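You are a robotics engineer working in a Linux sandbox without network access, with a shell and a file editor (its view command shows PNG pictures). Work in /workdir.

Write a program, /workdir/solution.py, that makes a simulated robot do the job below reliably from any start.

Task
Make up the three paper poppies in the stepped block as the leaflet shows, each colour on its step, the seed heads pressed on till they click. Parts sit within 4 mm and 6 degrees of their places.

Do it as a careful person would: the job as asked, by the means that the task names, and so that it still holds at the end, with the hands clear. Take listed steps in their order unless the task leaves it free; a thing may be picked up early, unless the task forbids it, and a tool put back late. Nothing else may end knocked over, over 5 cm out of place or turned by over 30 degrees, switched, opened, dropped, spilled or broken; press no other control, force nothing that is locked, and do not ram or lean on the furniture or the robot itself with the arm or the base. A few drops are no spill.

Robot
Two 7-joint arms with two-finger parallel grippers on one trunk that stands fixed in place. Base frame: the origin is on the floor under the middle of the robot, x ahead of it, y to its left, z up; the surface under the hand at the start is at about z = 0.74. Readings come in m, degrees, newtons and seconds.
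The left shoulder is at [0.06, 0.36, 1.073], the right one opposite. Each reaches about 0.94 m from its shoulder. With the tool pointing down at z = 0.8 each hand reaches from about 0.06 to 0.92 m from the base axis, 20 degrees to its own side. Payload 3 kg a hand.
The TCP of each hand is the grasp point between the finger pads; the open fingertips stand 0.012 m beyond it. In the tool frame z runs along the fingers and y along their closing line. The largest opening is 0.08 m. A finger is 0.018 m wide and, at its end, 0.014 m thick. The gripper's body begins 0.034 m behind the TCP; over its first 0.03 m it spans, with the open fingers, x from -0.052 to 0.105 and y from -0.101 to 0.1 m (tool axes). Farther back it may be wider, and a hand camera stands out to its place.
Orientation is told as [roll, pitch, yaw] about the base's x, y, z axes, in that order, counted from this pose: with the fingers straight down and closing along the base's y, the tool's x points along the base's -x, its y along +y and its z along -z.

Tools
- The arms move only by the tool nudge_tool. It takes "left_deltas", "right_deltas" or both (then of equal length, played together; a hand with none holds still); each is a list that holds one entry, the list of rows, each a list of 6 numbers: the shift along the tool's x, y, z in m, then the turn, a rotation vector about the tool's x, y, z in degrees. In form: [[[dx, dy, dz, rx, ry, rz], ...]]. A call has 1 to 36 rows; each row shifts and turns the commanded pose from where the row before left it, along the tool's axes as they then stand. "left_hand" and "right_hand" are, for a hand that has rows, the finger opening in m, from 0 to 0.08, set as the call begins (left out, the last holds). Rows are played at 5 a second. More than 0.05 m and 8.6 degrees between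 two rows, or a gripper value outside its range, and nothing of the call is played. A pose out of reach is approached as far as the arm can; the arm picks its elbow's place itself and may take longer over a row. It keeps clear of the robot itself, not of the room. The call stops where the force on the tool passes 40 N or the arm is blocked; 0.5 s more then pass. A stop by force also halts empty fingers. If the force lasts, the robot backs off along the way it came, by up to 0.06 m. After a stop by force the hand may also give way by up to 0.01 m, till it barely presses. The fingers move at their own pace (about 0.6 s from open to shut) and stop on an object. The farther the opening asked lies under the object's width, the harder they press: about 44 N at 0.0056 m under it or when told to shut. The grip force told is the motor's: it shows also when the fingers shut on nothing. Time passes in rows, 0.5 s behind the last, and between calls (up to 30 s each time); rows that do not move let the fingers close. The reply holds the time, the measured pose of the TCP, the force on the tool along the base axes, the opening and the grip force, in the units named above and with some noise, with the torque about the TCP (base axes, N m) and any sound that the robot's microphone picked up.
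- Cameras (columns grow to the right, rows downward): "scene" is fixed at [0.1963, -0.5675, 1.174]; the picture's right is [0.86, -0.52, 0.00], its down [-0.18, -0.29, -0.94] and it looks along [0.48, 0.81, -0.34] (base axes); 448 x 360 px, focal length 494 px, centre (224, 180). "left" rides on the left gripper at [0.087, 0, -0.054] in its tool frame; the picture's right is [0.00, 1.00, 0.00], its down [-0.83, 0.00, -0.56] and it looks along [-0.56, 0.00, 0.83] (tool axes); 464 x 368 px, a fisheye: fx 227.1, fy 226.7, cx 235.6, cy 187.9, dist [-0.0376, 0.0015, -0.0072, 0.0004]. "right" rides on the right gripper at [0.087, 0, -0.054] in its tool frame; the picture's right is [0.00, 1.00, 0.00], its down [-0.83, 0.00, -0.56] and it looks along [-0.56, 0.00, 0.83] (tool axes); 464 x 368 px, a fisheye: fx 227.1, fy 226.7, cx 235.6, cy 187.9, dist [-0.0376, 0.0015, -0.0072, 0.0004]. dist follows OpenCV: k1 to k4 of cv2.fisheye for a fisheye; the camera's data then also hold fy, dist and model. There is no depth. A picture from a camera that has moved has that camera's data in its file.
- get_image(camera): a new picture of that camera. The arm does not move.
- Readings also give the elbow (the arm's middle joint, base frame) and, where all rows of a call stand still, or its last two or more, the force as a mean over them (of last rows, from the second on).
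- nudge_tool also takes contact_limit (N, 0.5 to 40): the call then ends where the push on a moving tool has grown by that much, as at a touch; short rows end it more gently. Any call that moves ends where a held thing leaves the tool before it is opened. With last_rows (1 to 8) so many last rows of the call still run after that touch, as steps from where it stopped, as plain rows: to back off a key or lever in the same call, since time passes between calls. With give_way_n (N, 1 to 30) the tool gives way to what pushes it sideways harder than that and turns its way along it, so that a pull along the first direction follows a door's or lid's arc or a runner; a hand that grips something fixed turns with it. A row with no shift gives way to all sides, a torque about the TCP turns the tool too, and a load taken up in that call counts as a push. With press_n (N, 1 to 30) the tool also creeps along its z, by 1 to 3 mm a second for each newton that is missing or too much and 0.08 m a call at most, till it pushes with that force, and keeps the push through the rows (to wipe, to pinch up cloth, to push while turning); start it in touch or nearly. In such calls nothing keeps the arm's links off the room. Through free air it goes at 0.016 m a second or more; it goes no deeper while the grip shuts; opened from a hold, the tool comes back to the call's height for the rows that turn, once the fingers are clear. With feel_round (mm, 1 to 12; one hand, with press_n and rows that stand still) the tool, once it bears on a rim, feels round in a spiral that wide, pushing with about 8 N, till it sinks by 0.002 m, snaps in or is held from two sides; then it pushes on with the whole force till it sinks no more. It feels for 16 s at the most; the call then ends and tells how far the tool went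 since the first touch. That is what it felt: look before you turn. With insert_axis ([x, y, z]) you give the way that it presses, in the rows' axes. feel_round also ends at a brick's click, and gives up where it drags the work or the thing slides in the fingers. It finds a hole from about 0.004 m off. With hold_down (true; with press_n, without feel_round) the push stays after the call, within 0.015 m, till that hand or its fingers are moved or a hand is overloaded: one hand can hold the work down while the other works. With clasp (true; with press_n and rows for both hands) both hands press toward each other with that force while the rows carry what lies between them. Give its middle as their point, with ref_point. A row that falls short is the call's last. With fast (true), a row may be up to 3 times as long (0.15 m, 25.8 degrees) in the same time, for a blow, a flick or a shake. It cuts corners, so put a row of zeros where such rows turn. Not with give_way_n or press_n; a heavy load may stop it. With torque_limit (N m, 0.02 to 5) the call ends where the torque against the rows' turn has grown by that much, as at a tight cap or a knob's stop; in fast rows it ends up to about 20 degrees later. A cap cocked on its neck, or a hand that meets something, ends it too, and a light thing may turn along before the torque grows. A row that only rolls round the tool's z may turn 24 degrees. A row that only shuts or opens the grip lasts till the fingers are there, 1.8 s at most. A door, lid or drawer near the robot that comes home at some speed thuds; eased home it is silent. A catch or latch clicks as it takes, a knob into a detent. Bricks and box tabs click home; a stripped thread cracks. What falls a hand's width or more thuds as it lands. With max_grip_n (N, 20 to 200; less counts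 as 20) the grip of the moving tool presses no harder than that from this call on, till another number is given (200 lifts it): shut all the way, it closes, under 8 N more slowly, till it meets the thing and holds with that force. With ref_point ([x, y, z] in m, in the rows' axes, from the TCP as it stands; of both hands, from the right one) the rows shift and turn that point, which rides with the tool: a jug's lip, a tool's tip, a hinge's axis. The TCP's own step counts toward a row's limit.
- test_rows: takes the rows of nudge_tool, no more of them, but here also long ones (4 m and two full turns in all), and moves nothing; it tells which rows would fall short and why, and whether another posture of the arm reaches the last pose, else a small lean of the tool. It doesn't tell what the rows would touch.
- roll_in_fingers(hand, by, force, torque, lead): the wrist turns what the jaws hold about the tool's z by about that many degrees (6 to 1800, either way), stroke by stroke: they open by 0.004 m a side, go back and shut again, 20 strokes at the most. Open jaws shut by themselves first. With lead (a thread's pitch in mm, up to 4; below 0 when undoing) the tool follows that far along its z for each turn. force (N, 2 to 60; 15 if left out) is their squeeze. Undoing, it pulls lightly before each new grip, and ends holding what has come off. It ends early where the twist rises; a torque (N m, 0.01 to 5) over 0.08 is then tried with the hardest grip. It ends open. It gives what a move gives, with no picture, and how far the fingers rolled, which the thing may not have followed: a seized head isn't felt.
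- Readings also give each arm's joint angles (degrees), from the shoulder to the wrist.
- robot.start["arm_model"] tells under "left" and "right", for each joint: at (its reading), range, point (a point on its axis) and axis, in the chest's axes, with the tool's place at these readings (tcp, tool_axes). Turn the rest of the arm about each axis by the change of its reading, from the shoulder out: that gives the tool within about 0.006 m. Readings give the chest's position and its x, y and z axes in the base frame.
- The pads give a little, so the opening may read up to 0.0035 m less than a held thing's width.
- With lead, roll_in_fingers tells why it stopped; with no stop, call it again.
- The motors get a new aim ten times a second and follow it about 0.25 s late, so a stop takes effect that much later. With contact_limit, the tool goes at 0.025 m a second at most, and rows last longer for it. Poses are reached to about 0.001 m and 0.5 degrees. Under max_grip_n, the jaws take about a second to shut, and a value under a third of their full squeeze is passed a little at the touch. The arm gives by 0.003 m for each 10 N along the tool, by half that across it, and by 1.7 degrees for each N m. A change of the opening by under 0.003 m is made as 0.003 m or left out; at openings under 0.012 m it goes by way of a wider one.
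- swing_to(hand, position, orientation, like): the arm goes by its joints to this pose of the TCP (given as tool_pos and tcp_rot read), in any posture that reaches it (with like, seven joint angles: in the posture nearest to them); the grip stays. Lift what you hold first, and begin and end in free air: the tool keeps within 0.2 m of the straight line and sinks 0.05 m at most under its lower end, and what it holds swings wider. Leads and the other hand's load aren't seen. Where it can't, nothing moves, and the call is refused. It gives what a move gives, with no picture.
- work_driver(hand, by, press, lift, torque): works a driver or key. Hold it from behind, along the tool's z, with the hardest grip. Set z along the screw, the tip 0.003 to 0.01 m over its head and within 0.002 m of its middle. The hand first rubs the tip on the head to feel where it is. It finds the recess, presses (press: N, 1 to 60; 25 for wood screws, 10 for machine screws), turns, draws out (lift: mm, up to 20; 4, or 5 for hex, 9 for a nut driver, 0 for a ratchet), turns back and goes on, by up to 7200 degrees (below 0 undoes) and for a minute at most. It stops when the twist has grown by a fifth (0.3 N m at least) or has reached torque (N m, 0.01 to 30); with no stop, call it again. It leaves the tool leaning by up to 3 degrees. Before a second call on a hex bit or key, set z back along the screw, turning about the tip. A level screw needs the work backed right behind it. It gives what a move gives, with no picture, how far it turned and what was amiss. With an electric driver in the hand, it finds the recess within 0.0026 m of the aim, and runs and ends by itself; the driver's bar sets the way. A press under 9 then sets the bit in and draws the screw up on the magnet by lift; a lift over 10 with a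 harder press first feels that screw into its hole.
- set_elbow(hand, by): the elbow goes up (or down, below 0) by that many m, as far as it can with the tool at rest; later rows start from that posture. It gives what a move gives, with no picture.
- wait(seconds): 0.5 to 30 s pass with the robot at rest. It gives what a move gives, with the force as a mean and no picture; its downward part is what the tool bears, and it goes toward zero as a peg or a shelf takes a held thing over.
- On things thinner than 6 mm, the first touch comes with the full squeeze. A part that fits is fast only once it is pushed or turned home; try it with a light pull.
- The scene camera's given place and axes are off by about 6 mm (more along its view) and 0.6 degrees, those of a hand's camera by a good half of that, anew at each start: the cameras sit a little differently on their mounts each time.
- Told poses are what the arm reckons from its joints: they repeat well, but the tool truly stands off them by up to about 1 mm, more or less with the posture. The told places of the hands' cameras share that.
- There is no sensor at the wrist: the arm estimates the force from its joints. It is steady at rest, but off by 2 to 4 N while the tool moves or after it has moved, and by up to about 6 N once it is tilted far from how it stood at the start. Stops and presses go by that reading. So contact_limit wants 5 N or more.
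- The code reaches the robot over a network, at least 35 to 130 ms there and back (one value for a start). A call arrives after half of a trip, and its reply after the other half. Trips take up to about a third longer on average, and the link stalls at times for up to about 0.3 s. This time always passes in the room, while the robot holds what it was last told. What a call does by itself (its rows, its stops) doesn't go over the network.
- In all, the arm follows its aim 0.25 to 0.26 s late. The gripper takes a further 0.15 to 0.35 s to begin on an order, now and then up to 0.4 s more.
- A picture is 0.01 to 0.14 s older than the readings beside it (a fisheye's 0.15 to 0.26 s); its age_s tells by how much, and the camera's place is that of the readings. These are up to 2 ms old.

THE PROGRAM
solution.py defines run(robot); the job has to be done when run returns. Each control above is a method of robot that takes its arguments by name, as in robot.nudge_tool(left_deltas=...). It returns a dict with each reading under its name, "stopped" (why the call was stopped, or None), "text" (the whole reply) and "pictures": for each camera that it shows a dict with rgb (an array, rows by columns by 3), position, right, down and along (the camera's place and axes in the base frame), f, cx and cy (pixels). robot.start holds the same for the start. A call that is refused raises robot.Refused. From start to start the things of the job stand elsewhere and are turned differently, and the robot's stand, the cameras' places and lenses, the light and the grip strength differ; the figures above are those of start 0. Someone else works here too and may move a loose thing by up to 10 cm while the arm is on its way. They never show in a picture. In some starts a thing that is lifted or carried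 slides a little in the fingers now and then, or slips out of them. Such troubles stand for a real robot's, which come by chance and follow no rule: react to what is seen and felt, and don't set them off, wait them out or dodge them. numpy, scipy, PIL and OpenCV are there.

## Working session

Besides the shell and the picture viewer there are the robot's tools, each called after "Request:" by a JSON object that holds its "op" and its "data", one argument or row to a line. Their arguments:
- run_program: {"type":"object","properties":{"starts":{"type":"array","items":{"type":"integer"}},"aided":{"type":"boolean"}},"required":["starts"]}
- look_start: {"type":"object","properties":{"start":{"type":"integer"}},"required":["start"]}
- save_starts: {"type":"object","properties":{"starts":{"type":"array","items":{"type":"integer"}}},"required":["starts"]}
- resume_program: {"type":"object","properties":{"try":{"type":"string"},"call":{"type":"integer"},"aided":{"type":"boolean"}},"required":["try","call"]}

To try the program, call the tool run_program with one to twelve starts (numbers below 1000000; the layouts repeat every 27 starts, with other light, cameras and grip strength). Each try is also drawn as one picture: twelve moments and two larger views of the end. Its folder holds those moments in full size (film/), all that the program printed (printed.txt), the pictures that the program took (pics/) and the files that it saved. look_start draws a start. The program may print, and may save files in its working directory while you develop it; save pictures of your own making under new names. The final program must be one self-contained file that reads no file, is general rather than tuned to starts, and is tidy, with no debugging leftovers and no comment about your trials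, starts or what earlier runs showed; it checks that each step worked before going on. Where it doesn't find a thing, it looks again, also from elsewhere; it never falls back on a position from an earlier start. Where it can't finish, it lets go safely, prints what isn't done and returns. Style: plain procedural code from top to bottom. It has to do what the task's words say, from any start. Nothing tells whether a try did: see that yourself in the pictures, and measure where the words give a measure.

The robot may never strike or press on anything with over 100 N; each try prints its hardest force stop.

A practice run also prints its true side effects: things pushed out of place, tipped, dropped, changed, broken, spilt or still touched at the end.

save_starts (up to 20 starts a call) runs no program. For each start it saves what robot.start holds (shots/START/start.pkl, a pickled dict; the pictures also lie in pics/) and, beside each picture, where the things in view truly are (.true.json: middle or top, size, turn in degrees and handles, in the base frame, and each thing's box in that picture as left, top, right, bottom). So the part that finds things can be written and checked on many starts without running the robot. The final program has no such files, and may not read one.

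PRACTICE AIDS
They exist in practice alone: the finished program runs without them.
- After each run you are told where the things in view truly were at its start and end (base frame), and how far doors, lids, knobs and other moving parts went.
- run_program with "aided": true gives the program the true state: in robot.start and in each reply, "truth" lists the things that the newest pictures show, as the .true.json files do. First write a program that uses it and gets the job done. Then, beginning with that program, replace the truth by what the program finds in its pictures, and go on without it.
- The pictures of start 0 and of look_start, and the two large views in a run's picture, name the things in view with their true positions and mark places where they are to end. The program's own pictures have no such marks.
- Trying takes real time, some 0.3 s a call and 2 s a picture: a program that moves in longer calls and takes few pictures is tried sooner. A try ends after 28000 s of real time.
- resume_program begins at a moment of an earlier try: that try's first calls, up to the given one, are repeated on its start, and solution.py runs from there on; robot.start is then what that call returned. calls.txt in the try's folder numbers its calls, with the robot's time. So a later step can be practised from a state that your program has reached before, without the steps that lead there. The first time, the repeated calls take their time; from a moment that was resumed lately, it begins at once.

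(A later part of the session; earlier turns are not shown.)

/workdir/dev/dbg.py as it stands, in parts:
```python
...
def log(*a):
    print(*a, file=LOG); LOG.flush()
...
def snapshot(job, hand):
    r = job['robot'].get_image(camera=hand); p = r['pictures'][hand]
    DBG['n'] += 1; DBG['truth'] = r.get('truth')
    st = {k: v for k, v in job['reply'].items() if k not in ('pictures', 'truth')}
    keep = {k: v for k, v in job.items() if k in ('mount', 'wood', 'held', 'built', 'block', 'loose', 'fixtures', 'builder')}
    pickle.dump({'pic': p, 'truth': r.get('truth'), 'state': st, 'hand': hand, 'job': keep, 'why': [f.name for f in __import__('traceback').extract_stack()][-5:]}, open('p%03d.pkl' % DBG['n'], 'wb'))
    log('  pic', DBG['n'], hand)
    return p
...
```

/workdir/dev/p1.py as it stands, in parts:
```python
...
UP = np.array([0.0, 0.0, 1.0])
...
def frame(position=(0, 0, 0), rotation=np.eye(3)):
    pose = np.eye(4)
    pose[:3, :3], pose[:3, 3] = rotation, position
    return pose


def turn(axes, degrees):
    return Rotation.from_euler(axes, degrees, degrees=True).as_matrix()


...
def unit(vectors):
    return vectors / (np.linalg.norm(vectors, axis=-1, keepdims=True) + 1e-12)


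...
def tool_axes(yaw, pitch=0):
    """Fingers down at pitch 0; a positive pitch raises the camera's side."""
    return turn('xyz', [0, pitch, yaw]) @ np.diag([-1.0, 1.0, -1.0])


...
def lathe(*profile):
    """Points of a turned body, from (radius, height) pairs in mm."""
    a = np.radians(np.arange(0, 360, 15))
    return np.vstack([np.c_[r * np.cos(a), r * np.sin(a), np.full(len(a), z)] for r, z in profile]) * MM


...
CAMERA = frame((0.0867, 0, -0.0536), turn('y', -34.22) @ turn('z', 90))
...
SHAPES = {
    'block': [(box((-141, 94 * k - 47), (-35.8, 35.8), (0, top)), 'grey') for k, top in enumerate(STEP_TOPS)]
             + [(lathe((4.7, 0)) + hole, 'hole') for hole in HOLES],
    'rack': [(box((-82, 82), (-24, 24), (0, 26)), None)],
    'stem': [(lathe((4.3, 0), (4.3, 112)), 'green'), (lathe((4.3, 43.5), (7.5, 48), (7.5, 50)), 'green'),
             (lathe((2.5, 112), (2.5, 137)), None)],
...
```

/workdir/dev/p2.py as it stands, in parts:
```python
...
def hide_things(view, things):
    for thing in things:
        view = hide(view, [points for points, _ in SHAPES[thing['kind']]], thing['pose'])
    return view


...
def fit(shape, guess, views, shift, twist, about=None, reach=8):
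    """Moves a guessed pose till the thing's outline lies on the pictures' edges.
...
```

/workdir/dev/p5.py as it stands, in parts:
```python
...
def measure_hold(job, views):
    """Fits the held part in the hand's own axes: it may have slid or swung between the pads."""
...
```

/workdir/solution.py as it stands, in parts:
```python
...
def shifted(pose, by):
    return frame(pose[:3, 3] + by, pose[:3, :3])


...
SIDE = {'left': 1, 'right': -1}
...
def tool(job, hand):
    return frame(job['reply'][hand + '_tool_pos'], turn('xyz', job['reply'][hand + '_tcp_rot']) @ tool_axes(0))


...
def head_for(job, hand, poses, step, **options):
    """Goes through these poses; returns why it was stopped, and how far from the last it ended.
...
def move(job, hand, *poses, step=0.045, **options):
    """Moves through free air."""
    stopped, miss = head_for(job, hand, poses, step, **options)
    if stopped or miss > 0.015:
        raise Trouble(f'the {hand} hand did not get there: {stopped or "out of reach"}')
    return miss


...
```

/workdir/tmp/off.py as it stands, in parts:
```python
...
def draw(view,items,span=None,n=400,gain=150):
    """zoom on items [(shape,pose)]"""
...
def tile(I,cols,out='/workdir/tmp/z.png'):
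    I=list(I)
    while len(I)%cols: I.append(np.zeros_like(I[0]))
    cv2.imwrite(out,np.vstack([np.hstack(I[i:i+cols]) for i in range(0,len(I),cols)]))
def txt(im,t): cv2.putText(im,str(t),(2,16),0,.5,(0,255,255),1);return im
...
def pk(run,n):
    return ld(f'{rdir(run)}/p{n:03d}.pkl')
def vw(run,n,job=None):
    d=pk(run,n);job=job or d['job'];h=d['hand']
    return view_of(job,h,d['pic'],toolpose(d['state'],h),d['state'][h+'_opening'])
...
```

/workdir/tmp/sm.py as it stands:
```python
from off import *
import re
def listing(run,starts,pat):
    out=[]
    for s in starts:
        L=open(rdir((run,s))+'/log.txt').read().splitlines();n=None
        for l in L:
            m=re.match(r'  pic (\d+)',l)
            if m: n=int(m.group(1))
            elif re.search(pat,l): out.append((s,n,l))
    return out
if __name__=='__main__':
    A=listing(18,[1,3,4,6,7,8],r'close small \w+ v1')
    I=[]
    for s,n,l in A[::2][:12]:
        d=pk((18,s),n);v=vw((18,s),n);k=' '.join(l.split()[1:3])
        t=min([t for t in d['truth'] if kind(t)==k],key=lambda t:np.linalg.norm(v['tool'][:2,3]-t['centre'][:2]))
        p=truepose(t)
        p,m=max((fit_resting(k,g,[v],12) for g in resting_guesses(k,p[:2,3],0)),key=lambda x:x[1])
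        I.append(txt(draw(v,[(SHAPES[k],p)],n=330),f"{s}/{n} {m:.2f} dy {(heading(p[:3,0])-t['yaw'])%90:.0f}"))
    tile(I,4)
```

```bash
cd /workdir; awk '/PUT stem/{c++} c==2' runs/020_start5/log.txt | head -40 | cut -c1-190; for s in 5 10 11 16; do echo == $s; grep -v '^    t=\|^  pic' runs/020_start$s/log.txt | awk '/TROUBLE/{exit} {print}' | tail -22 | grep -v 'small\|head' | cut -c1-170; done
```

```text
PUT stem 1 call 163
    t=340 l n=15 move [ 663.8  225.5 1030.7] [0.4, -11.6, -40.4] F [0.6, 0.2, -0.7] op 0.008  
    t=342 l n=4 move [663.1 226.4 918.4] [-0.1, -11.5, -40.2] F [0.7, 0.6, 0.0] op 0.008  
  pic 34 left
    t=344 l n=3 move [695.7 265.2 918.3] [0.0, -11.4, -40.2] F [-0.2, 0.4, 0.8] op 0.008  
  pic 35 left
  hold stem m0.96 at [ 20.7  -0.1 107.8] change [-0.5 -0.1 -0.7] 0.4deg est-true [0.3 1.7 1. ] tilt 0.2/1 yaw -85/177.0
  mouth m1.00 [679.8 243.4 781.6] off nominal [-0.4 -0.3 -0. ]
    t=345 l n=2 move [679.5 243.1 906.5] [-0.1, -11.5, -40.2] F [0.2, 0.6, 0.2] op 0.008  
    t=346 l n=3 move [679.3 243.6 895.2] [0.0, -11.1, -39.8] F [1.0, 0.9, 0.4] op 0.008  
    t=347 l n=8 feel_to [679.4 243.9 892.6] [0.1, -10.9, -39.8] F [1.1, -0.2, -0.1] op 0.008 stopped in row 3 (left hand): the force on the tool changed by as much as was asked; the commande
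    t=348 l n=2 feel_to [679.5 244.1 893.8] [0.0, -11.0, -39.7] F [1.1, -0.3, 0.0] op 0.008  
    t=349 l n=8 feel_to [679.6 244.  892.5] [0.0, -11.0, -39.7] F [1.0, -0.1, 0.5] op 0.008 stopped in row 3 (left hand): the force on the tool changed by as much as was asked; the commanded
  feel short [ 0.4  0.3 24.6]
    t=350 l n=2 move [680.7 243.8 896.8] [0.4, -11.6, -40.3] F [0.7, -0.5, -0.5] op 0.008  
    t=352 l n=9 feel_to [681.5 243.7 892.5] [0.4, -11.5, -40.3] F [0.4, -0.3, -0.1] op 0.008 stopped in row 4 (left hand): the force on the tool changed by as much as was asked; the commande
    t=353 l n=2 feel_to [680.2 243.9 893.4] [0.4, -11.6, -40.3] F [0.2, 0.1, -0.7] op 0.008  
    t=354 l n=8 feel_to [680.4 243.6 892.6] [0.4, -11.5, -40.3] F [0.8, 1.3, -0.2] op 0.008 stopped in row 3 (left hand): the force on the tool changed by as much as was asked; the commanded
  feel short [-0.7 -0.1 24.7]
    t=355 l n=2 move [680.3 246.  896.1] [0.0, -10.9, -40.2] F [0.3, 0.3, -0.2] op 0.008  
    t=356 l n=9 feel_to [680.4 245.4 892.4] [0.0, -10.9, -40.2] F [0.3, 0.2, 0.2] op 0.008 stopped in row 4 (left hand): the force on the tool changed by as much as was asked; the commanded 
    t=357 l n=2 feel_to [680.6 245.7 893.4] [0.0, -10.9, -40.2] F [0.7, -0.1, -0.1] op 0.008  
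    t=358 l n=8 feel_to [681.1 245.5 892.2] [0.0, -10.9, -40.2] F [1.0, 0.0, 0.1] op 0.008 stopped in row 3 (left hand): the force on the tool changed by as much as was asked; the commanded 
  feel short [ 0.9  0.1 24.3]
    t=359 l n=2 move [677.3 245.8 896.3] [-0.1, -11.4, -40.2] F [1.0, -0.4, 0.3] op 0.008  
    t=360 l n=2 move [677.3 245.8 896.1] [-0.1, -11.4, -40.2] F [1.1, -0.4, 0.3] op 0.008  
    t=361 l n=2 move [677.9 244.8 896.1] [0.4, -11.6, -40.3] F [0.5, -0.2, 0.2] op 0.008  
    t=362 l n=9 feel_to [678.4 245.4 892.4] [0.4, -11.5, -40.3] F [0.1, -0.7, 0.5] op 0.008 stopped in row 4 (left hand): the force on the tool changed by as much as was asked; the commanded
    t=363 l n=2 feel_to [678.5 245.4 893.3] [0.4, -11.5, -40.3] F [0.5, -0.5, -0.3] op 0.008  
    t=364 l n=8 feel_to [678.5 245.2 892.4] [0.5, -11.6, -40.3] F [0.2, -0.1, 0.5] op 0.008 stopped in row 2 (left hand): the force on the tool changed by as much as was asked; the commanded
  feel short [ 0.2 -0.2 24.5]
    t=366 l n=2 move [677.3 243.9 896.4] [0.1, -10.9, -39.8] F [0.6, 0.9, -0.1] op 0.008  
    t=367 l n=9 feel_to [677.4 243.9 892.2] [0.0, -10.9, -39.8] F [0.3, 1.4, 0.0] op 0.008 stopped in row 3 (left hand): the force on the tool changed by as much as was asked; the commanded 
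    t=368 l n=2 feel_to [677.4 244.2 892.9] [0.1, -10.9, -39.8] F [0.4, 1.5, 0.0] op 0.008  
    t=369 l n=8 feel_to [677.3 244.1 892. ] [0.0, -10.9, -39.8] F [0.5, 1.4, -0.1] op 0.008 stopped in row 2 (left hand): the force on the tool changed by as much as was asked; the commanded
  feel short [ 0.   0.4 24.1]
    t=370 l n=2 move [678.  242.1 895.9] [-0.1, -11.4, -40.2] F [-0.2, 0.6, -0.1] op 0.008  
    t=371 l n=9 feel_to [678.3 241.9 891.9] [0.0, -11.4, -40.3] F [0.4, 0.7, 0.4] op 0.008 stopped in row 4 (left hand): the force on the tool changed by as much as was asked; the commanded 
    t=372 l n=2 feel_to [678.1 242.  892.9] [-0.1, -11.4, -40.3] F [1.0, 1.0, 0.5] op 0.008  
    t=373 l n=8 feel_to [677.9 241.9 891.9] [0.0, -11.4, -40.2] F [1.4, 1.3, 1.3] op 0.008 stopped in row 3 (left hand): the force on the tool changed by as much as was asked; the commanded 
== 5
  close stem v1 m0.72 moved [-1.2  2.2  0.2] est-true [-0.2  0.7  0.7] tilt 0.2/0 yaw -0/-97.0
  feel short [-0.5 -0.  -0.1]
  close stem v2 m0.73 moved [ 0.5 -0.2  0.5] est-true [-0.2  0.3  1.2] tilt 0.5/0 yaw -0/-97.0
PUT stem 1 call 163
  hold stem m0.96 at [ 20.7  -0.1 107.8] change [-0.5 -0.1 -0.7] 0.4deg est-true [0.3 1.7 1. ] tilt 0.2/1 yaw -85/177.0
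  mouth m1.00 [679.8 243.4 781.6] off nominal [-0.4 -0.3 -0. ]
  feel short [ 0.4  0.3 24.6]
  feel short [-0.7 -0.1 24.7]
  feel short [ 0.9  0.1 24.3]
  feel short [ 0.2 -0.2 24.5]
  feel short [ 0.   0.4 24.1]
  feel short [-0.4 -0.2 24. ]
  feel short [-0.6  1.  23.6]
  feel short [ 0.1  0.2 23.4]
  feel short [ 0.1 -0.2 23.2]
  feel short [-0.5  0.1 22.4]
  feel short [-0.6 -0.3 22.1]
  feel short [-0.3 -0.4 21.5]
  feel short [ 0.4 -0.  20.6]
  feel short [-0.2 -0.6 20.3]
  feel short [ 0.4  0.7 19.1]
  feel short [-0.1  0.2 18.5]
== 10
  close stem v1 m0.62 moved [-0.9  0.7  0.1] est-true [-0.7  0.5  0.6] tilt 0.1/0 yaw 0/-89.0
  feel short [-0.4  0.3 -0.6]
  close stem v2 m0.61 moved [-0.1 -0.3  0.2] est-true [-0.7  0.6  0.8] tilt 0.5/0 yaw 0/-89.0
PUT stem 1 call 99
  hold stem m0.98 at [ -1.4   0.2 111.3] change [-0.6  0.2 -0.1] 0.4deg est-true [ 0.2  0.4 -0.1] tilt 0.4/1 yaw 13/-76.0
  mouth m1.00 [691.9 252.  781.4] off nominal [-0.1  0.5 -0. ]
  feel short [ 0.3 -0.5 24.3]
  feel short [-0.  -0.2 24.1]
  feel short [ 0.4  0.1 24.1]
  feel short [ 1.2 -0.3 24. ]
  feel short [ 0.2 -0.4 23.5]
  feel short [-0.1  0.2 23.2]
  feel short [ 0.3 -0.4 22.9]
  feel short [ 0.5  0.1 22.3]
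  feel short [-0.1  0.  22.2]
  feel short [-0.   0.1 21.8]
  feel short [ 0.1 -0.4 21.6]
  feel short [-0.1 -0.7 20.8]
  feel short [ 0.6  0.1 20.7]
  feel short [-0.1  0.2 19.9]
  feel short [-0.5  0.1 19.1]
  feel short [ 0.2 -0.1 18.7]
== 11
  close stem v1 m0.72 moved [-3.   1.1  0.1] est-true [-0.8  2.3  0.5] tilt 0.2/0 yaw 0/-89.0
  feel short [-0.2 -0.1  0.2]
  close stem v2 m0.75 moved [ 0.3 -0.4  0.1] est-true [-0.6  1.8  0.6] tilt 0.3/0 yaw 0/-89.0
PUT stem 1 call 37
  hold stem m0.98 at [ 37.8   0.8 103.9] change [-1.5  0.8  0.6] 1.0deg est-true [-0.8  1.9  0.1] tilt 0.7/1 yaw 14/-76.0
  mouth m1.00 [685.5 257.9 781.2] off nominal [-0.5 -0.6 -0. ]
  feel short [-0.2 -0.3 24.5]
  feel short [ 0.6  0.4 24.3]
  feel short [-0.2  0.2 24.3]
  feel short [-0.8 -0.2 24.2]
  feel short [-0.   0.5 24. ]
  feel short [-0.7 -0.4 24. ]
  feel short [ 0.4  0.2 23.5]
  feel short [-1.1  0.8 23.7]
  feel short [-0.3 -0.1 23.4]
  feel short [ 0.1  0.2 23.1]
  feel short [-0.  -0.  22.5]
  feel short [-0.6  0.  22.6]
  feel short [ 0.   0.5 22. ]
  feel short [-0.4  0.1 21.6]
  feel short [ 0.3  0.  20.8]
  feel short [-0.3  0.3 20.8]
== 16
  close stem v1 m0.75 moved [-4.2  1.3 -0. ] est-true [-2.9  0.4  0.5] tilt 0.2/0 yaw -0/-96.0
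  feel short [-0.4  0.3  0.6]
  close stem v2 m0.73 moved [-0.2  0.   0.1] est-true [-2.9  0.4  0.6] tilt 0.1/0 yaw -0/-96.0
PUT stem 2 call 107
  hold stem m0.94 at [ 37.7  -0.6 104.6] change [-2.  -0.6  1.6] 1.3deg est-true [-1.   0.1 -0.7] tilt 1.1/0 yaw -16/-112.0
  mouth m1.00 [683.  113.5 768. ] off nominal [-0.1  0.  -0. ]
  feel short [-0.2  0.  24.9]
  feel short [-0.2  0.  24.8]
  feel short [-0.3  0.1 24.7]
  feel short [ 0.3  0.4 24.7]
  feel short [-1.1 -0.4 24.4]
  feel short [ 0.3  0.  24.1]
  feel short [-0.3  0.4 23.6]
  feel short [ 0.2 -0.4 23.5]
  feel short [-0.4  0.3 23. ]
  feel short [-0.2 -0.5 22.5]
  feel short [-0.3  0.3 22.1]
  feel short [ 0.1 -0.1 21. ]
  feel short [ 0.3  0.6 20.8]
  feel short [-0.7  0.1 19.1]
  feel short [-0.2 -0.1 18.1]
  feel short [-0.3  0.2 16.1]
```

```bash
cd /workdir/tmp; cat > st.py <<'E'
from sm import *
def parse(l):
    m=re.search(r'\[(.*?)\] \[(.*?)\] F',l)
    return frame(np.fromstring(m.group(1),sep=' ')/1000,turn('xyz',np.fromstring(m.group(2),sep=','))@tool_axes(0))
def cases(runs,K='stem'):
  for run in runs:
    for dd in sorted(glob.glob(f'/workdir/runs/{run:03d}_start*')):
        s=int(dd.split('start')[1]);L=open(dd+'/log.txt').read().splitlines();n=0
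        for i,l in enumerate(L):
            m=re.match(r'  pic (\d+)',l)
            if m:n=int(m.group(1))
            if l.startswith('TROUBLE') and 'go on' in l: break
            if l.startswith('  hold '+K) and L[i+1].startswith('  mouth'):
                mouth=np.fromstring(re.search(r'\[(.*?)\]',L[i+1]).group(1),sep=' ')/1000
                T=[];j=i+2
                while L[j].startswith('    t=') or L[j].startswith('  feel'):
                    if L[j].startswith('  feel'):
                        k=j-1
                        T.append((parse(L[k]),float(re.findall(r'-?[\d.]+',L[j])[2]),[parse(x) for x in L[i+2:j] if ' move ' in x][-1]))
                    j+=1
                yield (run,s),n,mouth,T,l
if __name__=='__main__':
  for r,n,mouth,T,l in cases([18,20]):
    d=pk(r,n);job=d['job'];step=[k for k in (2,1,0) if not job['built'][k]][0]
    V=[vw(r,m) for m in (n-1,n)];measure_hold(job,V);H=job['held']['pose']
    ax=T[0][0][:3,:3];ex=unit(np.cross(ax[:,1],-UP));ex=np.array([ex,ax[:,1]])
    print(r,n,'pitch %3.0f'%np.degrees(np.arcsin(ax[2,0])),len(T),' '.join('(%.1f,%.1f|%.1f)'%(*(ex@((p if z>8 else q)@H)[:3,3]-ex@mouth)*1000,z) for p,z,q in T[:4]))
E
python3 st.py
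```

```text
(18, 1) 21 pitch -20 1 (0.3,-0.4|1.2)
(18, 1) 26 pitch -20 1 (-0.1,-0.3|1.0)
(18, 1) 31 pitch -28 1 (-0.1,0.3|5.6)
(18, 3) 27 pitch -20 1 (-0.5,0.6|0.5)
(18, 3) 32 pitch -21 1 (-0.3,0.2|0.5)
(18, 3) 37 pitch -28 1 (0.4,-0.3|4.0)
(18, 4) 34 pitch  23 1 (-0.1,0.0|1.2)
(18, 4) 39 pitch -11 1 (0.8,0.1|1.1)
(18, 4) 47 pitch   2 1 (0.7,0.6|1.6)
(18, 6) 35 pitch  22 1 (0.2,0.0|2.6)
(18, 6) 40 pitch  22 2 (0.1,0.3|24.3) (0.4,1.9|0.3)
(18, 6) 68 pitch -11 1 (-0.1,0.8|0.7)
(18, 7) 35 pitch  39 1 (-0.1,-0.2|0.0)
(18, 7) 40 pitch -21 2 (-0.1,0.1|24.7) (-1.6,1.7|1.1)
(18, 7) 45 pitch -11 1 (-0.0,0.1|1.1)
(18, 8) 30 pitch -11 1 (0.5,0.6|2.2)
(18, 8) 35 pitch -20 1 (-0.0,-0.4|3.9)
(18, 8) 40 pitch -29 1 (-0.8,-0.4|1.3)
(20, 10) 30 pitch   1 1 (-0.3,0.1|0.6)
(20, 10) 35 pitch   1 16 (-0.3,0.2|24.3) (-1.5,1.2|24.1) (1.4,1.6|24.1) (1.6,0.4|24.0)
(20, 11) 15 pitch -29 1 (-0.1,0.3|1.3)
(20, 11) 20 pitch -21 16 (0.3,0.1|24.5) (-1.9,0.9|24.3) (0.6,2.5|24.3) (2.3,-0.4|24.2)
(20, 12) 30 pitch   1 1 (0.4,0.5|1.3)
(20, 12) 35 pitch -11 1 (-0.1,0.1|1.5)
(20, 12) 40 pitch -11 1 (-0.0,-0.1|2.0)
(20, 13) 49 pitch -20 1 (-0.5,-0.2|2.0)
(20, 13) 54 pitch -20 1 (0.2,-0.1|1.4)
(20, 13) 59 pitch -21 1 (-0.1,-0.1|1.7)
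(20, 14) 21 pitch   1 1 (0.5,-0.3|1.2)
(20, 14) 26 pitch -10 1 (-0.1,-0.2|1.5)
(20, 14) 31 pitch -11 1 (-0.3,-0.1|1.4)
(20, 15) 46 pitch  12 1 (-0.7,-0.0|1.2)
(20, 15) 54 pitch -11 1 (-0.1,-0.3|1.3)
(20, 15) 59 pitch -11 1 (-0.0,0.1|1.6)
(20, 16) 52 pitch -20 16 (0.7,0.1|24.9) (-1.9,1.0|24.8) (1.3,1.9|24.7) (1.2,0.7|24.7)
(20, 17) 24 pitch   0 1 (-0.1,0.2|1.6)
(20, 17) 29 pitch -20 1 (-0.5,0.3|3.1)
(20, 17) 34 pitch -11 1 (0.5,0.2|1.7)
(20, 18) 30 pitch   1 1 (0.0,-0.3|2.4)
(20, 18) 35 pitch   0 1 (0.1,-0.2|2.1)
(20, 18) 40 pitch   1 1 (-0.1,0.2|2.3)
(20, 2) 35 pitch   1 1 (-0.2,0.1|0.7)
(20, 2) 40 pitch -10 1 (0.3,0.0|1.3)
(20, 2) 45 pitch -11 1 (0.4,0.5|1.6)
(20, 5) 27 pitch  22 16 (-0.7,-0.0|23.6) (-0.0,1.8|23.5) (2.0,0.4|23.5) (0.9,-2.0|23.1)
(20, 5) 35 pitch -11 16 (0.3,0.2|24.6) (-1.6,1.1|24.7) (0.3,2.3|24.3) (0.7,1.3|24.5)
(20, 9) 33 pitch   1 1 (-0.3,-0.1|0.7)
(20, 9) 38 pitch -11 1 (-0.6,0.8|1.2)
(20, 9) 43 pitch -21 1 (-0.3,0.1|0.9)
```

```bash
cd /workdir/tmp; python3 - <<'E'
from st import *
I=[]
for r,n in (((18,6),40),((18,7),40),((20,10),35),((20,11),20),((20,16),52),((20,5),27),((20,5),35),((20,12),35)):
    d=pk(r,n);job=d['job'];V=[vw(r,m) for m in (n-1,n)];measure_hold(job,V);H=job['held']['pose']
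    v=V[1];p=v['tool']@H
    step=[k for k in (2,1,0) if not job['built'][k]][0]
    I.append(txt(draw(v,[([(lathe((4.3,-8),(4.3,55)),None)],p),(SHAPES['stem'],p),(SHAPES['block'],job['block'])],n=440,span=110),f"{r} {n}"))
tile(I,4)
E
```

```text
(no output)
```

View /workdir/tmp/z.png

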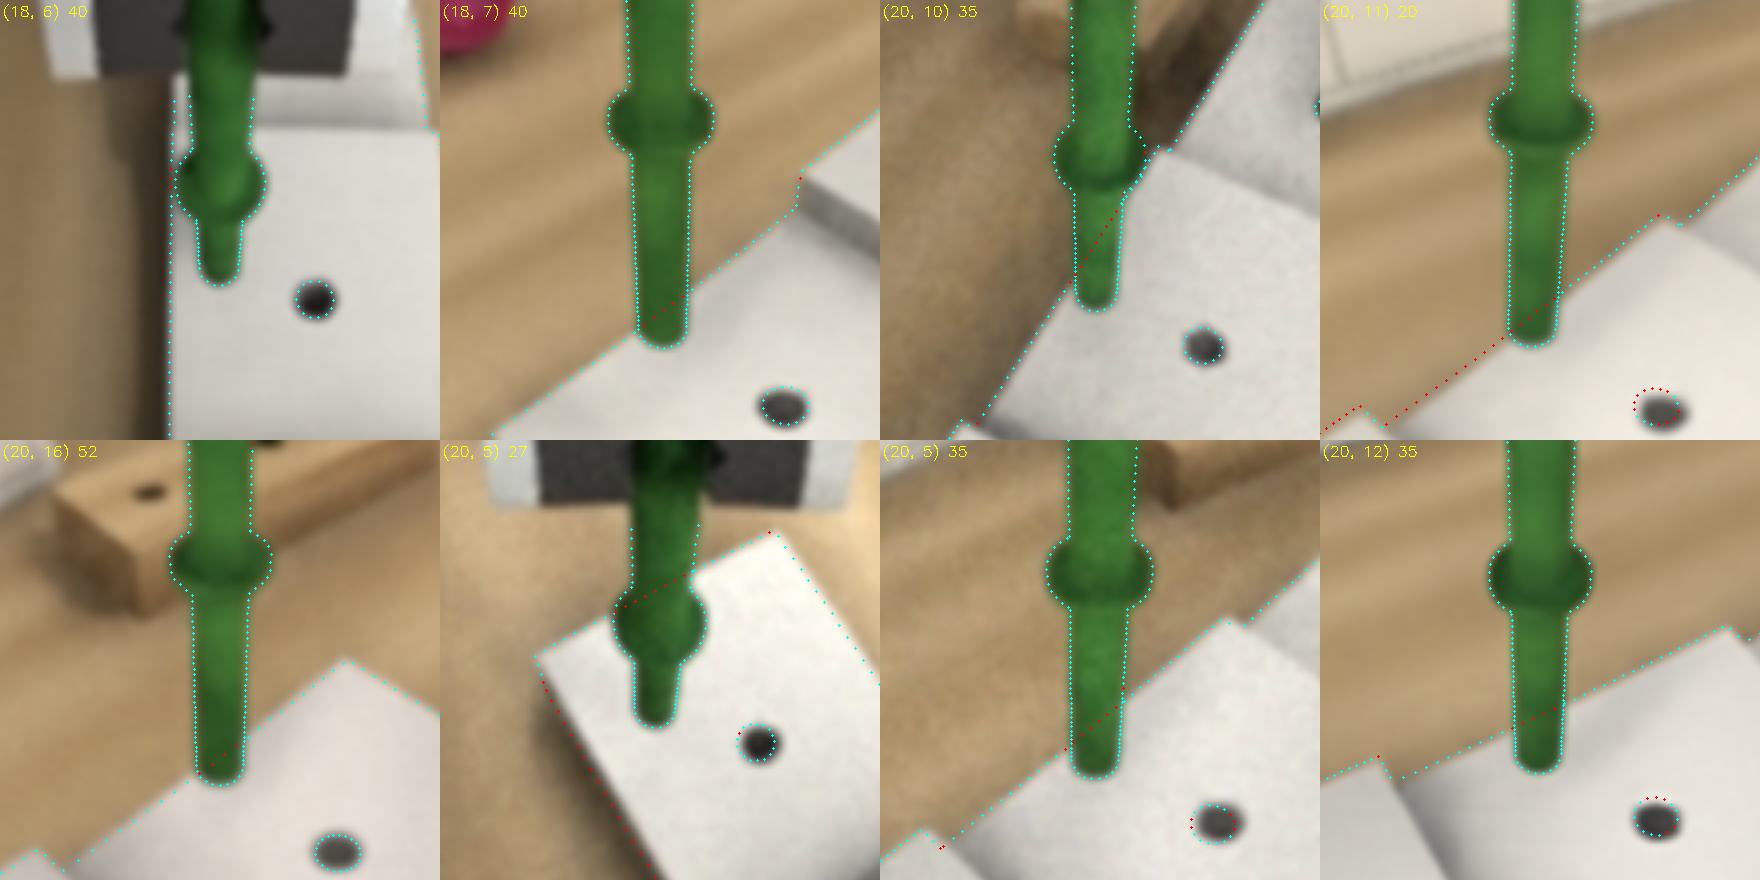

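```bash
cd /workdir/tmp; cat > st2.py <<'E'
from st import *
HOLE=[(lathe((4.7, 0)), 'hole')]
for r,n,mouth,T,l in cases([18,20]):
    d=pk(r,n);job=d['job'];step=[k for k in (2,1,0) if not job['built'][k]][0]
    V=[vw(r,m) for m in (n-1,n)];measure_hold(job,V);H=job['held']['pose']
    ax=T[0][0][:3,:3];ex=unit(np.cross(ax[:,1],-UP));E=np.array([ex,ax[:,1],UP])
    W=[hide_things(v,[{'kind':'stem','pose':v['tool']@H}]) for v in V]
    a=[E@(fit(HOLE,frame(mouth),[w],np.array([3,3,0]),0,reach=4)[0][:3,3]-mouth)*1000 for w in W]
    b=E@(fit(HOLE,frame(mouth),W,np.array([9,9,9]),0,reach=4)[0][:3,3]-mouth)*1000
    # told camera pose vs mine
    drift=[]
    for m,v in zip((n-1,n),V):
        p=pk(r,m)['pic'];c=np.linalg.inv(v['tool'])@np.r_[p['position'],1];drift.append((c[:3]-CAMERA[:3,3])*1000)
    print(r,n,'p%3.0f'%np.degrees(np.arcsin(ax[2,0])),'FAIL' if len(T)>1 else '    ','%.1f'%T[0][1],a[0][:2].round(1),a[1][:2].round(1),'tri',b.round(1),'Hy %.1f'%(H[1,3]*1000),drift[0].round(1),drift[1].round(1),p.get('age_s'))
E
python3 st2.py
```

```text
(18, 1) 21 p-20      1.2 [ 0.1 -0.7] [-0.   0.5] tri [-1.8 -0.2 -2.8] Hy -0.1 [0.4 0.4 0.3] [ 0.3  0.1 -0.1] 0.23
(18, 1) 26 p-20      1.0 [ 0.  -0.4] [-0.1  0.1] tri [-0.9 -0.1 -1.3] Hy 0.2 [0.3 0.3 0.4] [0.4 0.7 0.1] 0.237
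(18, 1) 31 p-28      5.6 [-0.4 -0.2] [0.6 0.2] tri [-0.3  0.1 -0.7] Hy 0.0 [0.1 0.7 0.1] [0.3 0.6 0.3] 0.227
(18, 3) 27 p-20      0.5 [-0.2  0.2] [ 0.1 -0.1] tri [0.6 0.1 0.9] Hy -0.1 [ 0.6 -0.4  0.1] [ 0.6 -0.2  0.1] 0.176
(18, 3) 32 p-21      0.5 [-0.1 -0.1] [0.  0.1] tri [ 0.1 -0.   0.2] Hy -0.0 [ 0.5 -0.4  0.1] [ 0.7 -0.5  0.2] 0.173
(18, 3) 37 p-28      4.0 [-0.2 -0.2] [0.4 0.3] tri [-1.   0.  -1.4] Hy -0.1 [ 0.6 -0.   0.1] [ 0.6 -0.5  0.1] 0.175
(18, 4) 34 p 23      1.2 [ 0.3 -0.4] [-0.2  0.7] tri [-0.9  0.  -3.8] Hy -1.0 [0.4 0.3 0.6] [0.3 0.4 0.5] 0.211
(18, 4) 39 p-11      1.1 [ 0.7 -0.3] [-0.3  0.2] tri [-0.6 -0.  -1.6] Hy -0.2 [0.  0.7 0.5] [-0.1  0.6  0.5] 0.227
(18, 4) 47 p  2      1.6 [-0.1  0. ] [ 0. -0.] tri [0.2 0.  0.6] Hy -0.3 [0.1 0.9 0.2] [0.2 0.8 0.6] 0.215
(18, 6) 35 p 22      2.6 [ 0.2 -0. ] [-0.1 -0. ] tri [ 0.  -0.1  0. ] Hy 0.0 [-0.1 -0.7  0.5] [ 0.1 -0.9  0.2] 0.168
(18, 6) 40 p 22 FAIL 24.3 [-0.3 -0.1] [0.3 0.2] tri [-0.1  0.  -0.6] Hy -0.9 [ 0.1 -0.4  0.8] [ 0.1 -0.5  0.3] 0.16
(18, 6) 68 p-11      0.7 [0.  0.1] [ 0. -0.] tri [0.2 0.1 0.4] Hy -0.1 [0.6 0.5 0.2] [ 0.7 -0.2  0.3] 0.157
(18, 7) 35 p 39      0.0 [-0.2  0.1] [ 0.2 -0.2] tri [ 0.1 -0.   0.9] Hy -0.5 [ 0.6 -0.2  0.8] [ 0.1 -0.4  1.1] 0.239
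(18, 7) 40 p-21 FAIL 24.7 [-0.2 -0.1] [0.3 0.1] tri [-0.2  0.  -0.4] Hy -0.4 [ 0.4  0.5 -0.1] [0.4 0.2 0.2] 0.239
(18, 7) 45 p-11      1.1 [-0.3 -0.1] [0.6 0.1] tri [-0.2  0.  -0.6] Hy -0.1 [0.6 0.1 0.3] [0.7 0.3 0.2] 0.24
(18, 8) 30 p-11      2.2 [0.  0.2] [ 0.2 -0.1] tri [0.5 0.  0.8] Hy -0.2 [ 0.2 -1.   0.1] [ 0.2 -0.7  0.5] 0.171
(18, 8) 35 p-20      3.9 [ 0.1 -0.2] [-0.  0.] tri [-0.3 -0.1 -0.6] Hy -0.5 [ 0.4 -0.7  0.2] [ 0.2 -1.   0.2] 0.171
(18, 8) 40 p-29      1.3 [ 0.2 -0.2] [-0.2  0.1] tri [-0.2 -0.  -0.3] Hy 0.3 [ 0.5 -0.5  0.3] [ 0.5 -0.9  0.2] 0.176
(20, 10) 30 p  1      0.6 [-0.  -0.3] [0.  0.2] tri [-0.8 -0.1 -1.8] Hy -0.0 [ 0.5 -0.4  0.2] [ 0.7 -0.4  0.4] 0.221
(20, 10) 35 p  1 FAIL 24.3 [ 0.3 -0.2] [-0.   0.1] tri [-0.5 -0.1 -1.3] Hy 0.2 [ 0.9 -0.3  0.3] [ 1.  -0.3  0.5] 0.193
(20, 11) 15 p-29      1.3 [ 0.1 -0.1] [-0.2  0.1] tri [-0.4 -0.1 -0.5] Hy -0.0 [ 0.8 -0.8 -0. ] [ 0.8 -0.8  0.2] 0.179
(20, 11) 20 p-21 FAIL 24.5 [-0.5 -0.2] [ 0.4 -0. ] tri [-0.7 -0.2 -1.1] Hy 0.8 [ 0.9 -0.5  0.2] [ 0.1 -0.9 -0.1] 0.198
(20, 12) 30 p  1      1.3 [-0.1 -0.2] [-0.   0.1] tri [-0.1 -0.  -0.2] Hy -0.6 [-0.7  0.6  0.5] [-0.7  0.3  0.2] 0.199
(20, 12) 35 p-11      1.5 [-0.3 -0.1] [ 0.3 -0. ] tri [-0.1 -0.  -0.3] Hy -0.2 [-0.6  0.1  0.7] [-1.4  0.2  0.7] 0.204
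(20, 12) 40 p-11      2.0 [-0.1 -0.3] [0.2 0.2] tri [-0.6 -0.1 -1.2] Hy 0.0 [-1.  -0.1  0.5] [-1.2 -0.2  1.2] 0.198
(20, 13) 49 p-20      2.0 [-0.1 -0.3] [0.1 0.2] tri [-0.9 -0.1 -1.4] Hy -0.3 [-0.4 -0.1  0.1] [-0.4  0.   0.4] 0.204
(20, 13) 54 p-20      1.4 [ 0.6 -0.3] [-0.3  0.2] tri [-1.  -0.2 -1.8] Hy -0.3 [-0.9 -0.5  0.6] [-0.5 -0.3  0.5] 0.18
(20, 13) 59 p-21      1.7 [ 0.  -0.1] [0.1 0.1] tri [-0.4 -0.  -0.7] Hy 0.0 [-0.4 -0.4  0.5] [-0.6 -0.3  0.5] 0.198
(20, 14) 21 p  1      1.2 [0.3 0. ] [-0.2  0.1] tri [0.1 0.  0.1] Hy -0.2 [ 0.5 -0.3  0.4] [ 0.2 -0.5  0.2] 0.191
(20, 14) 26 p-10      1.5 [ 0.3 -0.3] [-0.1  0.3] tri [-0.9  0.  -1.9] Hy 0.2 [ 0.7 -0.   0.2] [ 0.7 -0.7  0.3] 0.221
(20, 14) 31 p-11      1.4 [0.3 0.2] [-0.1 -0.3] tri [ 1.  -0.1  1.8] Hy 0.1 [ 0.6 -0.3 -0.2] [ 0.5 -0.4  0.1] 0.204
(20, 15) 46 p 12      1.2 [ 0.2 -0.1] [-0.1  0.1] tri [-0.2 -0.  -0.7] Hy -0.7 [0.3 0.5 0.2] [0.5 0.2 0.3] 0.208
(20, 15) 54 p-11      1.3 [-0.2 -0.1] [0.2 0. ] tri [-0.1 -0.1 -0.2] Hy 0.4 [-0.1  0.7  0.6] [-0.2  0.6  0.6] 0.193
(20, 15) 59 p-11      1.6 [ 1.4 -0. ] [-0.1  0. ] tri [-0.3 -0.1 -0.6] Hy -0.3 [-0.3  0.8  0.2] [-0.5  0.5  0.9] 0.189
(20, 16) 52 p-20 FAIL 24.9 [ 0.7 -0.2] [-0.4  0.1] tri [-0.8 -0.1 -1.2] Hy -0.6 [ 0.1 -1.2  1.3] [-0.3 -0.8  0.4] 0.215
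(20, 17) 24 p  0      1.6 [0.2 0.1] [-0.2 -0.1] tri [0.4 0.  0.9] Hy -1.3 [-0.6  0.7  0.8] [-0.6  0.5  0.7] 0.206
(20, 17) 29 p-20      3.1 [ 0.  -0.4] [0.1 0.4] tri [-1.1 -0.1 -1.8] Hy -0.5 [-0.5  0.5  0.7] [-0.7 -0.   0.5] 0.233
(20, 17) 34 p-11      1.7 [-0.1  0.1] [ 0.3 -0. ] tri [0.3 0.  0.4] Hy -0.5 [-0.7  0.3  0.8] [-0.6  0.4  0.4] 0.202
(20, 18) 30 p  1      2.4 [-0.2 -0.3] [0.3 0.2] tri [-0.6 -0.  -1.3] Hy -0.1 [0.5 0.  0.6] [0.9 0.1 0.5] 0.198
(20, 18) 35 p  0      2.1 [ 0.1 -0.2] [-0.1 -0. ] tri [0.7 0.1 1.4] Hy 0.1 [0.8 0.6 0.3] [0.7 0.6 0.7] 0.201
(20, 18) 40 p  1      2.3 [0.  0.2] [-0.2 -0.5] tri [ 1.  -0.1  2.2] Hy 0.0 [0.9 0.5 0.4] [0.8 0.5 0.4] 0.201
(20, 2) 35 p  1      0.7 [0.4 0.1] [-0.3 -0.1] tri [ 0.3 -0.   0.6] Hy 0.2 [0.2 0.1 0.5] [0.2 0.5 0. ] 0.213
(20, 2) 40 p-10      1.3 [0.3 0.1] [-0.3 -0.1] tri [ 0.7 -0.1  1.1] Hy -0.1 [-0.3  0.4  0.5] [-0.3  0.7  0.4] 0.203
(20, 2) 45 p-11      1.6 [ 0.2 -0. ] [-0.  0.] tri [ 0.3 -0.   0.5] Hy 0.0 [-0.6  0.3  0.1] [-0.5  0.5  0.4] 0.197
(20, 5) 27 p 22 FAIL 23.6 [ 0.2 -0.1] [-0.4  0.2] tri [-0.5  0.  -1.7] Hy 0.1 [ 0.1 -0.1  0.5] [0.3 0.1 0.8] 0.24
(20, 5) 35 p-11 FAIL 24.6 [ 0.  -0.3] [-0.1  0.1] tri [-0.4 -0.1 -0.6] Hy -0.1 [0.  0.4 0.2] [0.4 0.8 0.6] 0.226
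(20, 9) 33 p  1      0.7 [-0.4 -0.3] [0.5 0.4] tri [-1.2  0.  -2.8] Hy -0.7 [-0.5  0.8  0.6] [-0.6  0.7  0.4] 0.179
(20, 9) 38 p-11      1.2 [ 0.2 -0.1] [-0.2  0.1] tri [-0.4 -0.1 -0.7] Hy -0.8 [-0.8  0.4  1.2] [-0.9  0.1  0.7] 0.177
(20, 9) 43 p-21      0.9 [ 0.1 -0.1] [0.  0.1] tri [-0.3 -0.  -0.5] Hy 0.4 [-0.7  0.5  0.6] [-1.   0.1  0.8] 0.181
```

```bash
cd /workdir; awk '/PUT stem/{c++} c==2' runs/020_start10/log.txt | head -14 | cut -c1-150; grep -n ' 21[0-9]\.' runs/020_start10/calls.txt;  grep -n ' 22[0-9]\.' runs/020_start10/calls.txt; awk '/PUT stem/{c++} c==2' runs/020_start11/log.txt | head -14 | cut -c1-150;
```

```text
PUT stem 1 call 99
    t=256 l n=9 move [ 671.4  240.2 1030.4] [0.0, 0.5, -61.9] F [0.8, 1.7, 0.6] op 0.0083  
    t=258 l n=4 move [671.4 239.8 919.3] [0.0, 0.5, -61.9] F [-0.4, 1.9, 0.5] op 0.0083  
  pic 34 left
    t=259 l n=3 move [715.1 263.4 918.7] [0.0, 0.5, -61.9] F [-1.3, -0.4, 0.2] op 0.0083  
  pic 35 left
  hold stem m0.98 at [ -1.4   0.2 111.3] change [-0.6  0.2 -0.1] 0.4deg est-true [ 0.2  0.4 -0.1] tilt 0.4/1 yaw 13/-76.0
  mouth m1.00 [691.9 252.  781.4] off nominal [-0.1  0.5 -0. ]
    t=260 l n=2 move [692.2 251.9 907.6] [0.0, 1.0, -61.9] F [0.7, 1.8, 1.0] op 0.0083  
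    t=262 l n=3 move [692.4 252.2 896.7] [0.0, 1.0, -61.9] F [0.6, 1.0, 2.6] op 0.0083  
    t=263 l n=8 feel_to [692.8 251.8 893.4] [0.0, 1.0, -61.9] F [0.2, 1.3, 1.5] op 0.0083 stopped in row 3 (left hand): the force on the tool changed 
    t=264 l n=2 feel_to [692.8 251.9 894.5] [0.0, 1.0, -61.9] F [0.4, 0.5, 0.7] op 0.0083  
    t=265 l n=8 feel_to [692.3 251.3 893.5] [0.0, 1.0, -61.9] F [0.7, 1.3, 1.5] op 0.0083 stopped in row 2 (left hand): the force on the tool changed 
  feel short [ 0.3 -0.5 24.3]
115:115 210.0 s get_image
116:116 211.2 s test_rows
117:117 216.0 s nudge_tool
118:118 217.4 s nudge_tool
119:119 217.5 s get_image
120:120 218.5 s nudge_tool
121:121 221.1 s nudge_tool
122:122 221.2 s get_image
123:123 222.2 s nudge_tool
124:124 224.6 s nudge_tool
125:125 226.3 s nudge_tool
126:126 228.5 s nudge_tool
127:127 229.8 s nudge_tool
128:128 229.9 s get_image
PUT stem 1 call 37
    t=110 l n=11 move [ 674.2  237.8 1030.6] [-0.2, -21.7, -31.3] F [0.6, -0.5, -1.4] op 0.0078  
    t=111 l n=4 move [674.  237.8 917.1] [-0.2, -21.7, -31.4] F [-1.4, -0.7, 0.9] op 0.0078  
  pic 19 left
    t=113 l n=3 move [699.5 280.6 917.1] [-0.1, -21.4, -31.4] F [-0.3, 1.2, -0.5] op 0.0078  
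  pic 20 left
  hold stem m0.98 at [ 37.8   0.8 103.9] change [-1.5  0.8  0.6] 1.0deg est-true [-0.8  1.9  0.1] tilt 0.7/1 yaw 14/-76.0
  mouth m1.00 [685.5 257.9 781.2] off nominal [-0.5 -0.6 -0. ]
    t=114 l n=2 move [683.9 258.2 907.1] [-0.4, -21.0, -31.3] F [-0.4, 1.4, 0.5] op 0.0078  
    t=115 l n=3 move [684.6 258.7 895.7] [0.0, -20.6, -31.5] F [0.3, -0.9, 0.4] op 0.0078  
    t=116 l n=8 feel_to [685.  258.4 892.6] [-0.1, -20.6, -31.5] F [-0.5, -1.1, 1.3] op 0.0078 stopped in row 3 (left hand): the force on the tool cha
    t=117 l n=2 feel_to [683.8 258.3 893.5] [-0.1, -20.6, -31.5] F [-1.0, -0.8, 0.8] op 0.0078  
    t=118 l n=8 feel_to [684.  258.2 892.7] [-0.1, -20.6, -31.5] F [-0.9, 0.1, 1.0] op 0.0078 stopped in row 3 (left hand): the force on the tool chan
  feel short [-0.2 -0.3 24.5]
```

```bash
cd /workdir; grep ' 26[0-4]\.' runs/020_start10/calls.txt; cat > dev/e12.py <<'E'

def run(robot):
    job = {'robot': robot, 'reply': robot.start, 'heard': [], 'held': None}
    job['aim'] = {hand: tool(job, hand) for hand in SIDE}
    hand = 'left'
    start = tool(job, hand)
    hole = np.array([0.6919, 0.252, 0.7814])
    snapshot(job, 'left')
    # side views by the right hand
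    for yaw, pitch, d in ((28, -35, 0.16), (75, -35, 0.16)):
        R = tool_axes(yaw, pitch)
        axis = R @ CAMERA[:3, 2]
        eye = hole + UP * 0.01 - d * axis
        p = frame(eye - R @ CAMERA[:3, 3], R)
        log('view', p[:3, 3] * 1000, eye * 1000)
        return_ = p
        break
    R = tool_axes(28, -35)
    for yaw in (28,):
        p = frame((0.585, 0.195, 0.80), tool_axes(yaw, -35))
        move(job, 'right', frame((0.40, -0.1, 1.0), tool_axes(0, -35)))
        move(job, 'right', shifted(p, [-0.1, -0.06, 0.04]))
        move(job, 'right', p, contact_limit=10)
    snapshot(job, 'right')
    head_for(job, hand, [shifted(start, -UP * 0.002)], 0.004)
    snapshot(job, 'right'); snapshot(job, 'left')
    head_for(job, hand, [shifted(start, -UP * 0.026)], 0.004, contact_limit=6)
    snapshot(job, 'right'); snapshot(job, 'left')
    move(job, hand, shifted(start, UP * 0.005))
    snapshot(job, 'right'); snapshot(job, 'left')
E
cat dev/p[1-9].py dev/dbg.py dev/e12.py > solution.py
```

```text
152 260.3 s nudge_tool
153 261.5 s nudge_tool
154 262.8 s nudge_tool
155 263.7 s nudge_tool
156 264.8 s nudge_tool
```

```bash
cd /workdir; cat > dev/e12.py <<'E'

def run(robot):
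    job = {'robot': robot, 'reply': robot.start, 'heard': [], 'held': None}
    job['aim'] = {hand: tool(job, hand) for hand in SIDE}
    hand = 'left'
    start = tool(job, hand)
    snapshot(job, 'left')
    p = frame((0.555, 0.179, 0.85), tool_axes(28, -20))
    move(job, 'right', frame((0.40, -0.1, 1.0), tool_axes(0, -20)))
    move(job, 'right', shifted(p, [-0.1, -0.06, 0.02]))
    move(job, 'right', p, contact_limit=10)
    snapshot(job, 'right')
    head_for(job, hand, [shifted(start, -UP * 0.002)], 0.004)
    snapshot(job, 'right'); snapshot(job, 'left')
    head_for(job, hand, [shifted(start, -UP * 0.026)], 0.004, contact_limit=6)
    snapshot(job, 'right'); snapshot(job, 'left')
    move(job, hand, shifted(start, UP * 0.005))
    snapshot(job, 'right'); snapshot(job, 'left')
E
cat dev/p[1-9].py dev/dbg.py dev/e12.py > solution.py
```

```text
(no output)
```

Request:
{"op": "resume_program", "data": {
  "try": "020_start10",
  "call": 153,
  "aided": true
}}

```text
start 10: the program ran to its end; ended at 276 s after 14 calls; force stops 0; side effects: poppy stem1 is still touched; picture: runs/021_start10/film.png
truly, at the start (base frame, m): stepped block middle [0.693, 0.251, 0.767], turned -91.0 degrees; poppy stem middle [0.775, 0.138, 0.814], turned -89.0 degrees; leaf collar middle [0.541, 0.487, 0.751], turned -63.0 degrees; large orange petal cup middle [0.453, 0.06, 0.754], turned 98.0 degrees; small orange petal cup middle [0.588, 0.261, 0.753], turned 177.0 degrees; poppy stem middle [0.776, 0.086, 0.814], turned -89.0 degrees; leaf collar middle [0.503, 0.317, 0.751], turned 91.0 degrees; large yellow petal cup middle [0.398, 0.559, 0.754], turned 105.0 degrees; small yellow petal cup middle [0.789, 0.247, 0.753], turned -48.0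 degrees; poppy stem middle [0.776, 0.034, 0.814], turned -89.0 degrees; leaf collar middle [0.555, 0.054, 0.751], turned -102.0 degrees; large pink petal cup middle [0.769, 0.542, 0.754], turned -108.0 degrees; small pink petal cup middle [0.81, 0.408, 0.753], turned 78.0 degrees; seed head middle [0.848, 0.094, 0.749], turned -117.0 degrees; seed head middle [0.614, 0.064, 0.749], turned 109.0 degrees; seed head middle [0.643, 0.473, 0.749], turned 75.0 degrees
truly, at the end (base frame, m): stepped block middle [0.693, 0.251, 0.767], turned -91.0 degrees; poppy stem middle [0.69, 0.157, 0.815], turned -91.0 degrees; leaf collar middle [0.541, 0.487, 0.751], turned -63.0 degrees; large orange petal cup middle [0.453, 0.06, 0.754], turned 98.0 degrees; small orange petal cup middle [0.441, 0.195, 0.753], turned 131.0 degrees; poppy stem middle [0.692, 0.252, 0.858], turned -76.0 degrees; leaf collar middle [0.503, 0.317, 0.751], turned 91.0 degrees; large yellow petal cup middle [0.398, 0.559, 0.754], turned 105.0 degrees; small yellow petal cup middle [0.585, 0.604, 0.753], turned -93.0 degrees; poppy stem middle [0.776, 0.034, 0.814], turned -89.0 degrees; leaf collar middle [0.555, 0.054, 0.751], turned -102.0 degrees; large pink petal cup middle [0.769, 0.542, 0.754], turned -108.0 degrees; small pink petal cup middle [0.537, 0.725, 0.753], turned 131.0 degrees; seed head middle [0.848, 0.094, 0.749], turned -117.0 degrees; seed head middle [0.418, -0.09, 0.749], turned 18.0 degrees; seed head middle [0.37, 0.316, 0.749], turned -15.0 degrees
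```

```bash
cd /workdir; cut -c1-170 runs/021_start10/log.txt; cd tmp; python3 - <<'E'
from off import *
job=pk((20,10),35)['job'];I=[]
for ns in ((2,3,5,7),(1,4,6,8)):
  for n in ns:
    v=vw((21,10),n,job)
    I.append(txt(draw(v,[([(lathe((4.7,0)),None)],frame((0.6919,0.252,0.7814)))],n=400,span=36),n))
tile(I,4)
E
```

```text
  pic 1 left
    t=264 r n=10 move [ 400.3 -100.7 1000.2] [0.1, -20.0, -0.1] F [-3.1, 2.6, -2.0] op 0.0436  
    t=266 r n=7 move [455.7 118.5 869.7] [0.0, -20.1, 27.9] F [-3.4, 2.4, -1.2] op 0.0436  
    t=272 r n=4 move [555.7 178.8 850.1] [0.0, -20.1, 27.8] F [-3.6, 0.5, 0.7] op 0.0436  
  pic 2 right
    t=273 l n=2 run [692.2 251.8 894.5] [-0.4, 0.9, -61.9] F [0.6, 0.4, 1.7] op 0.0083  
  pic 3 right
  pic 4 left
    t=275 l n=7 run [692.3 251.7 871.4] [0.1, 0.9, -61.9] F [0.1, 0.7, 1.5] op 0.0083  
  pic 5 right
  pic 6 left
    t=276 l n=2 move [692.  252.6 901.5] [0.1, 0.9, -61.9] F [0.4, 1.1, 0.3] op 0.0083  
  pic 7 right
  pic 8 left
```

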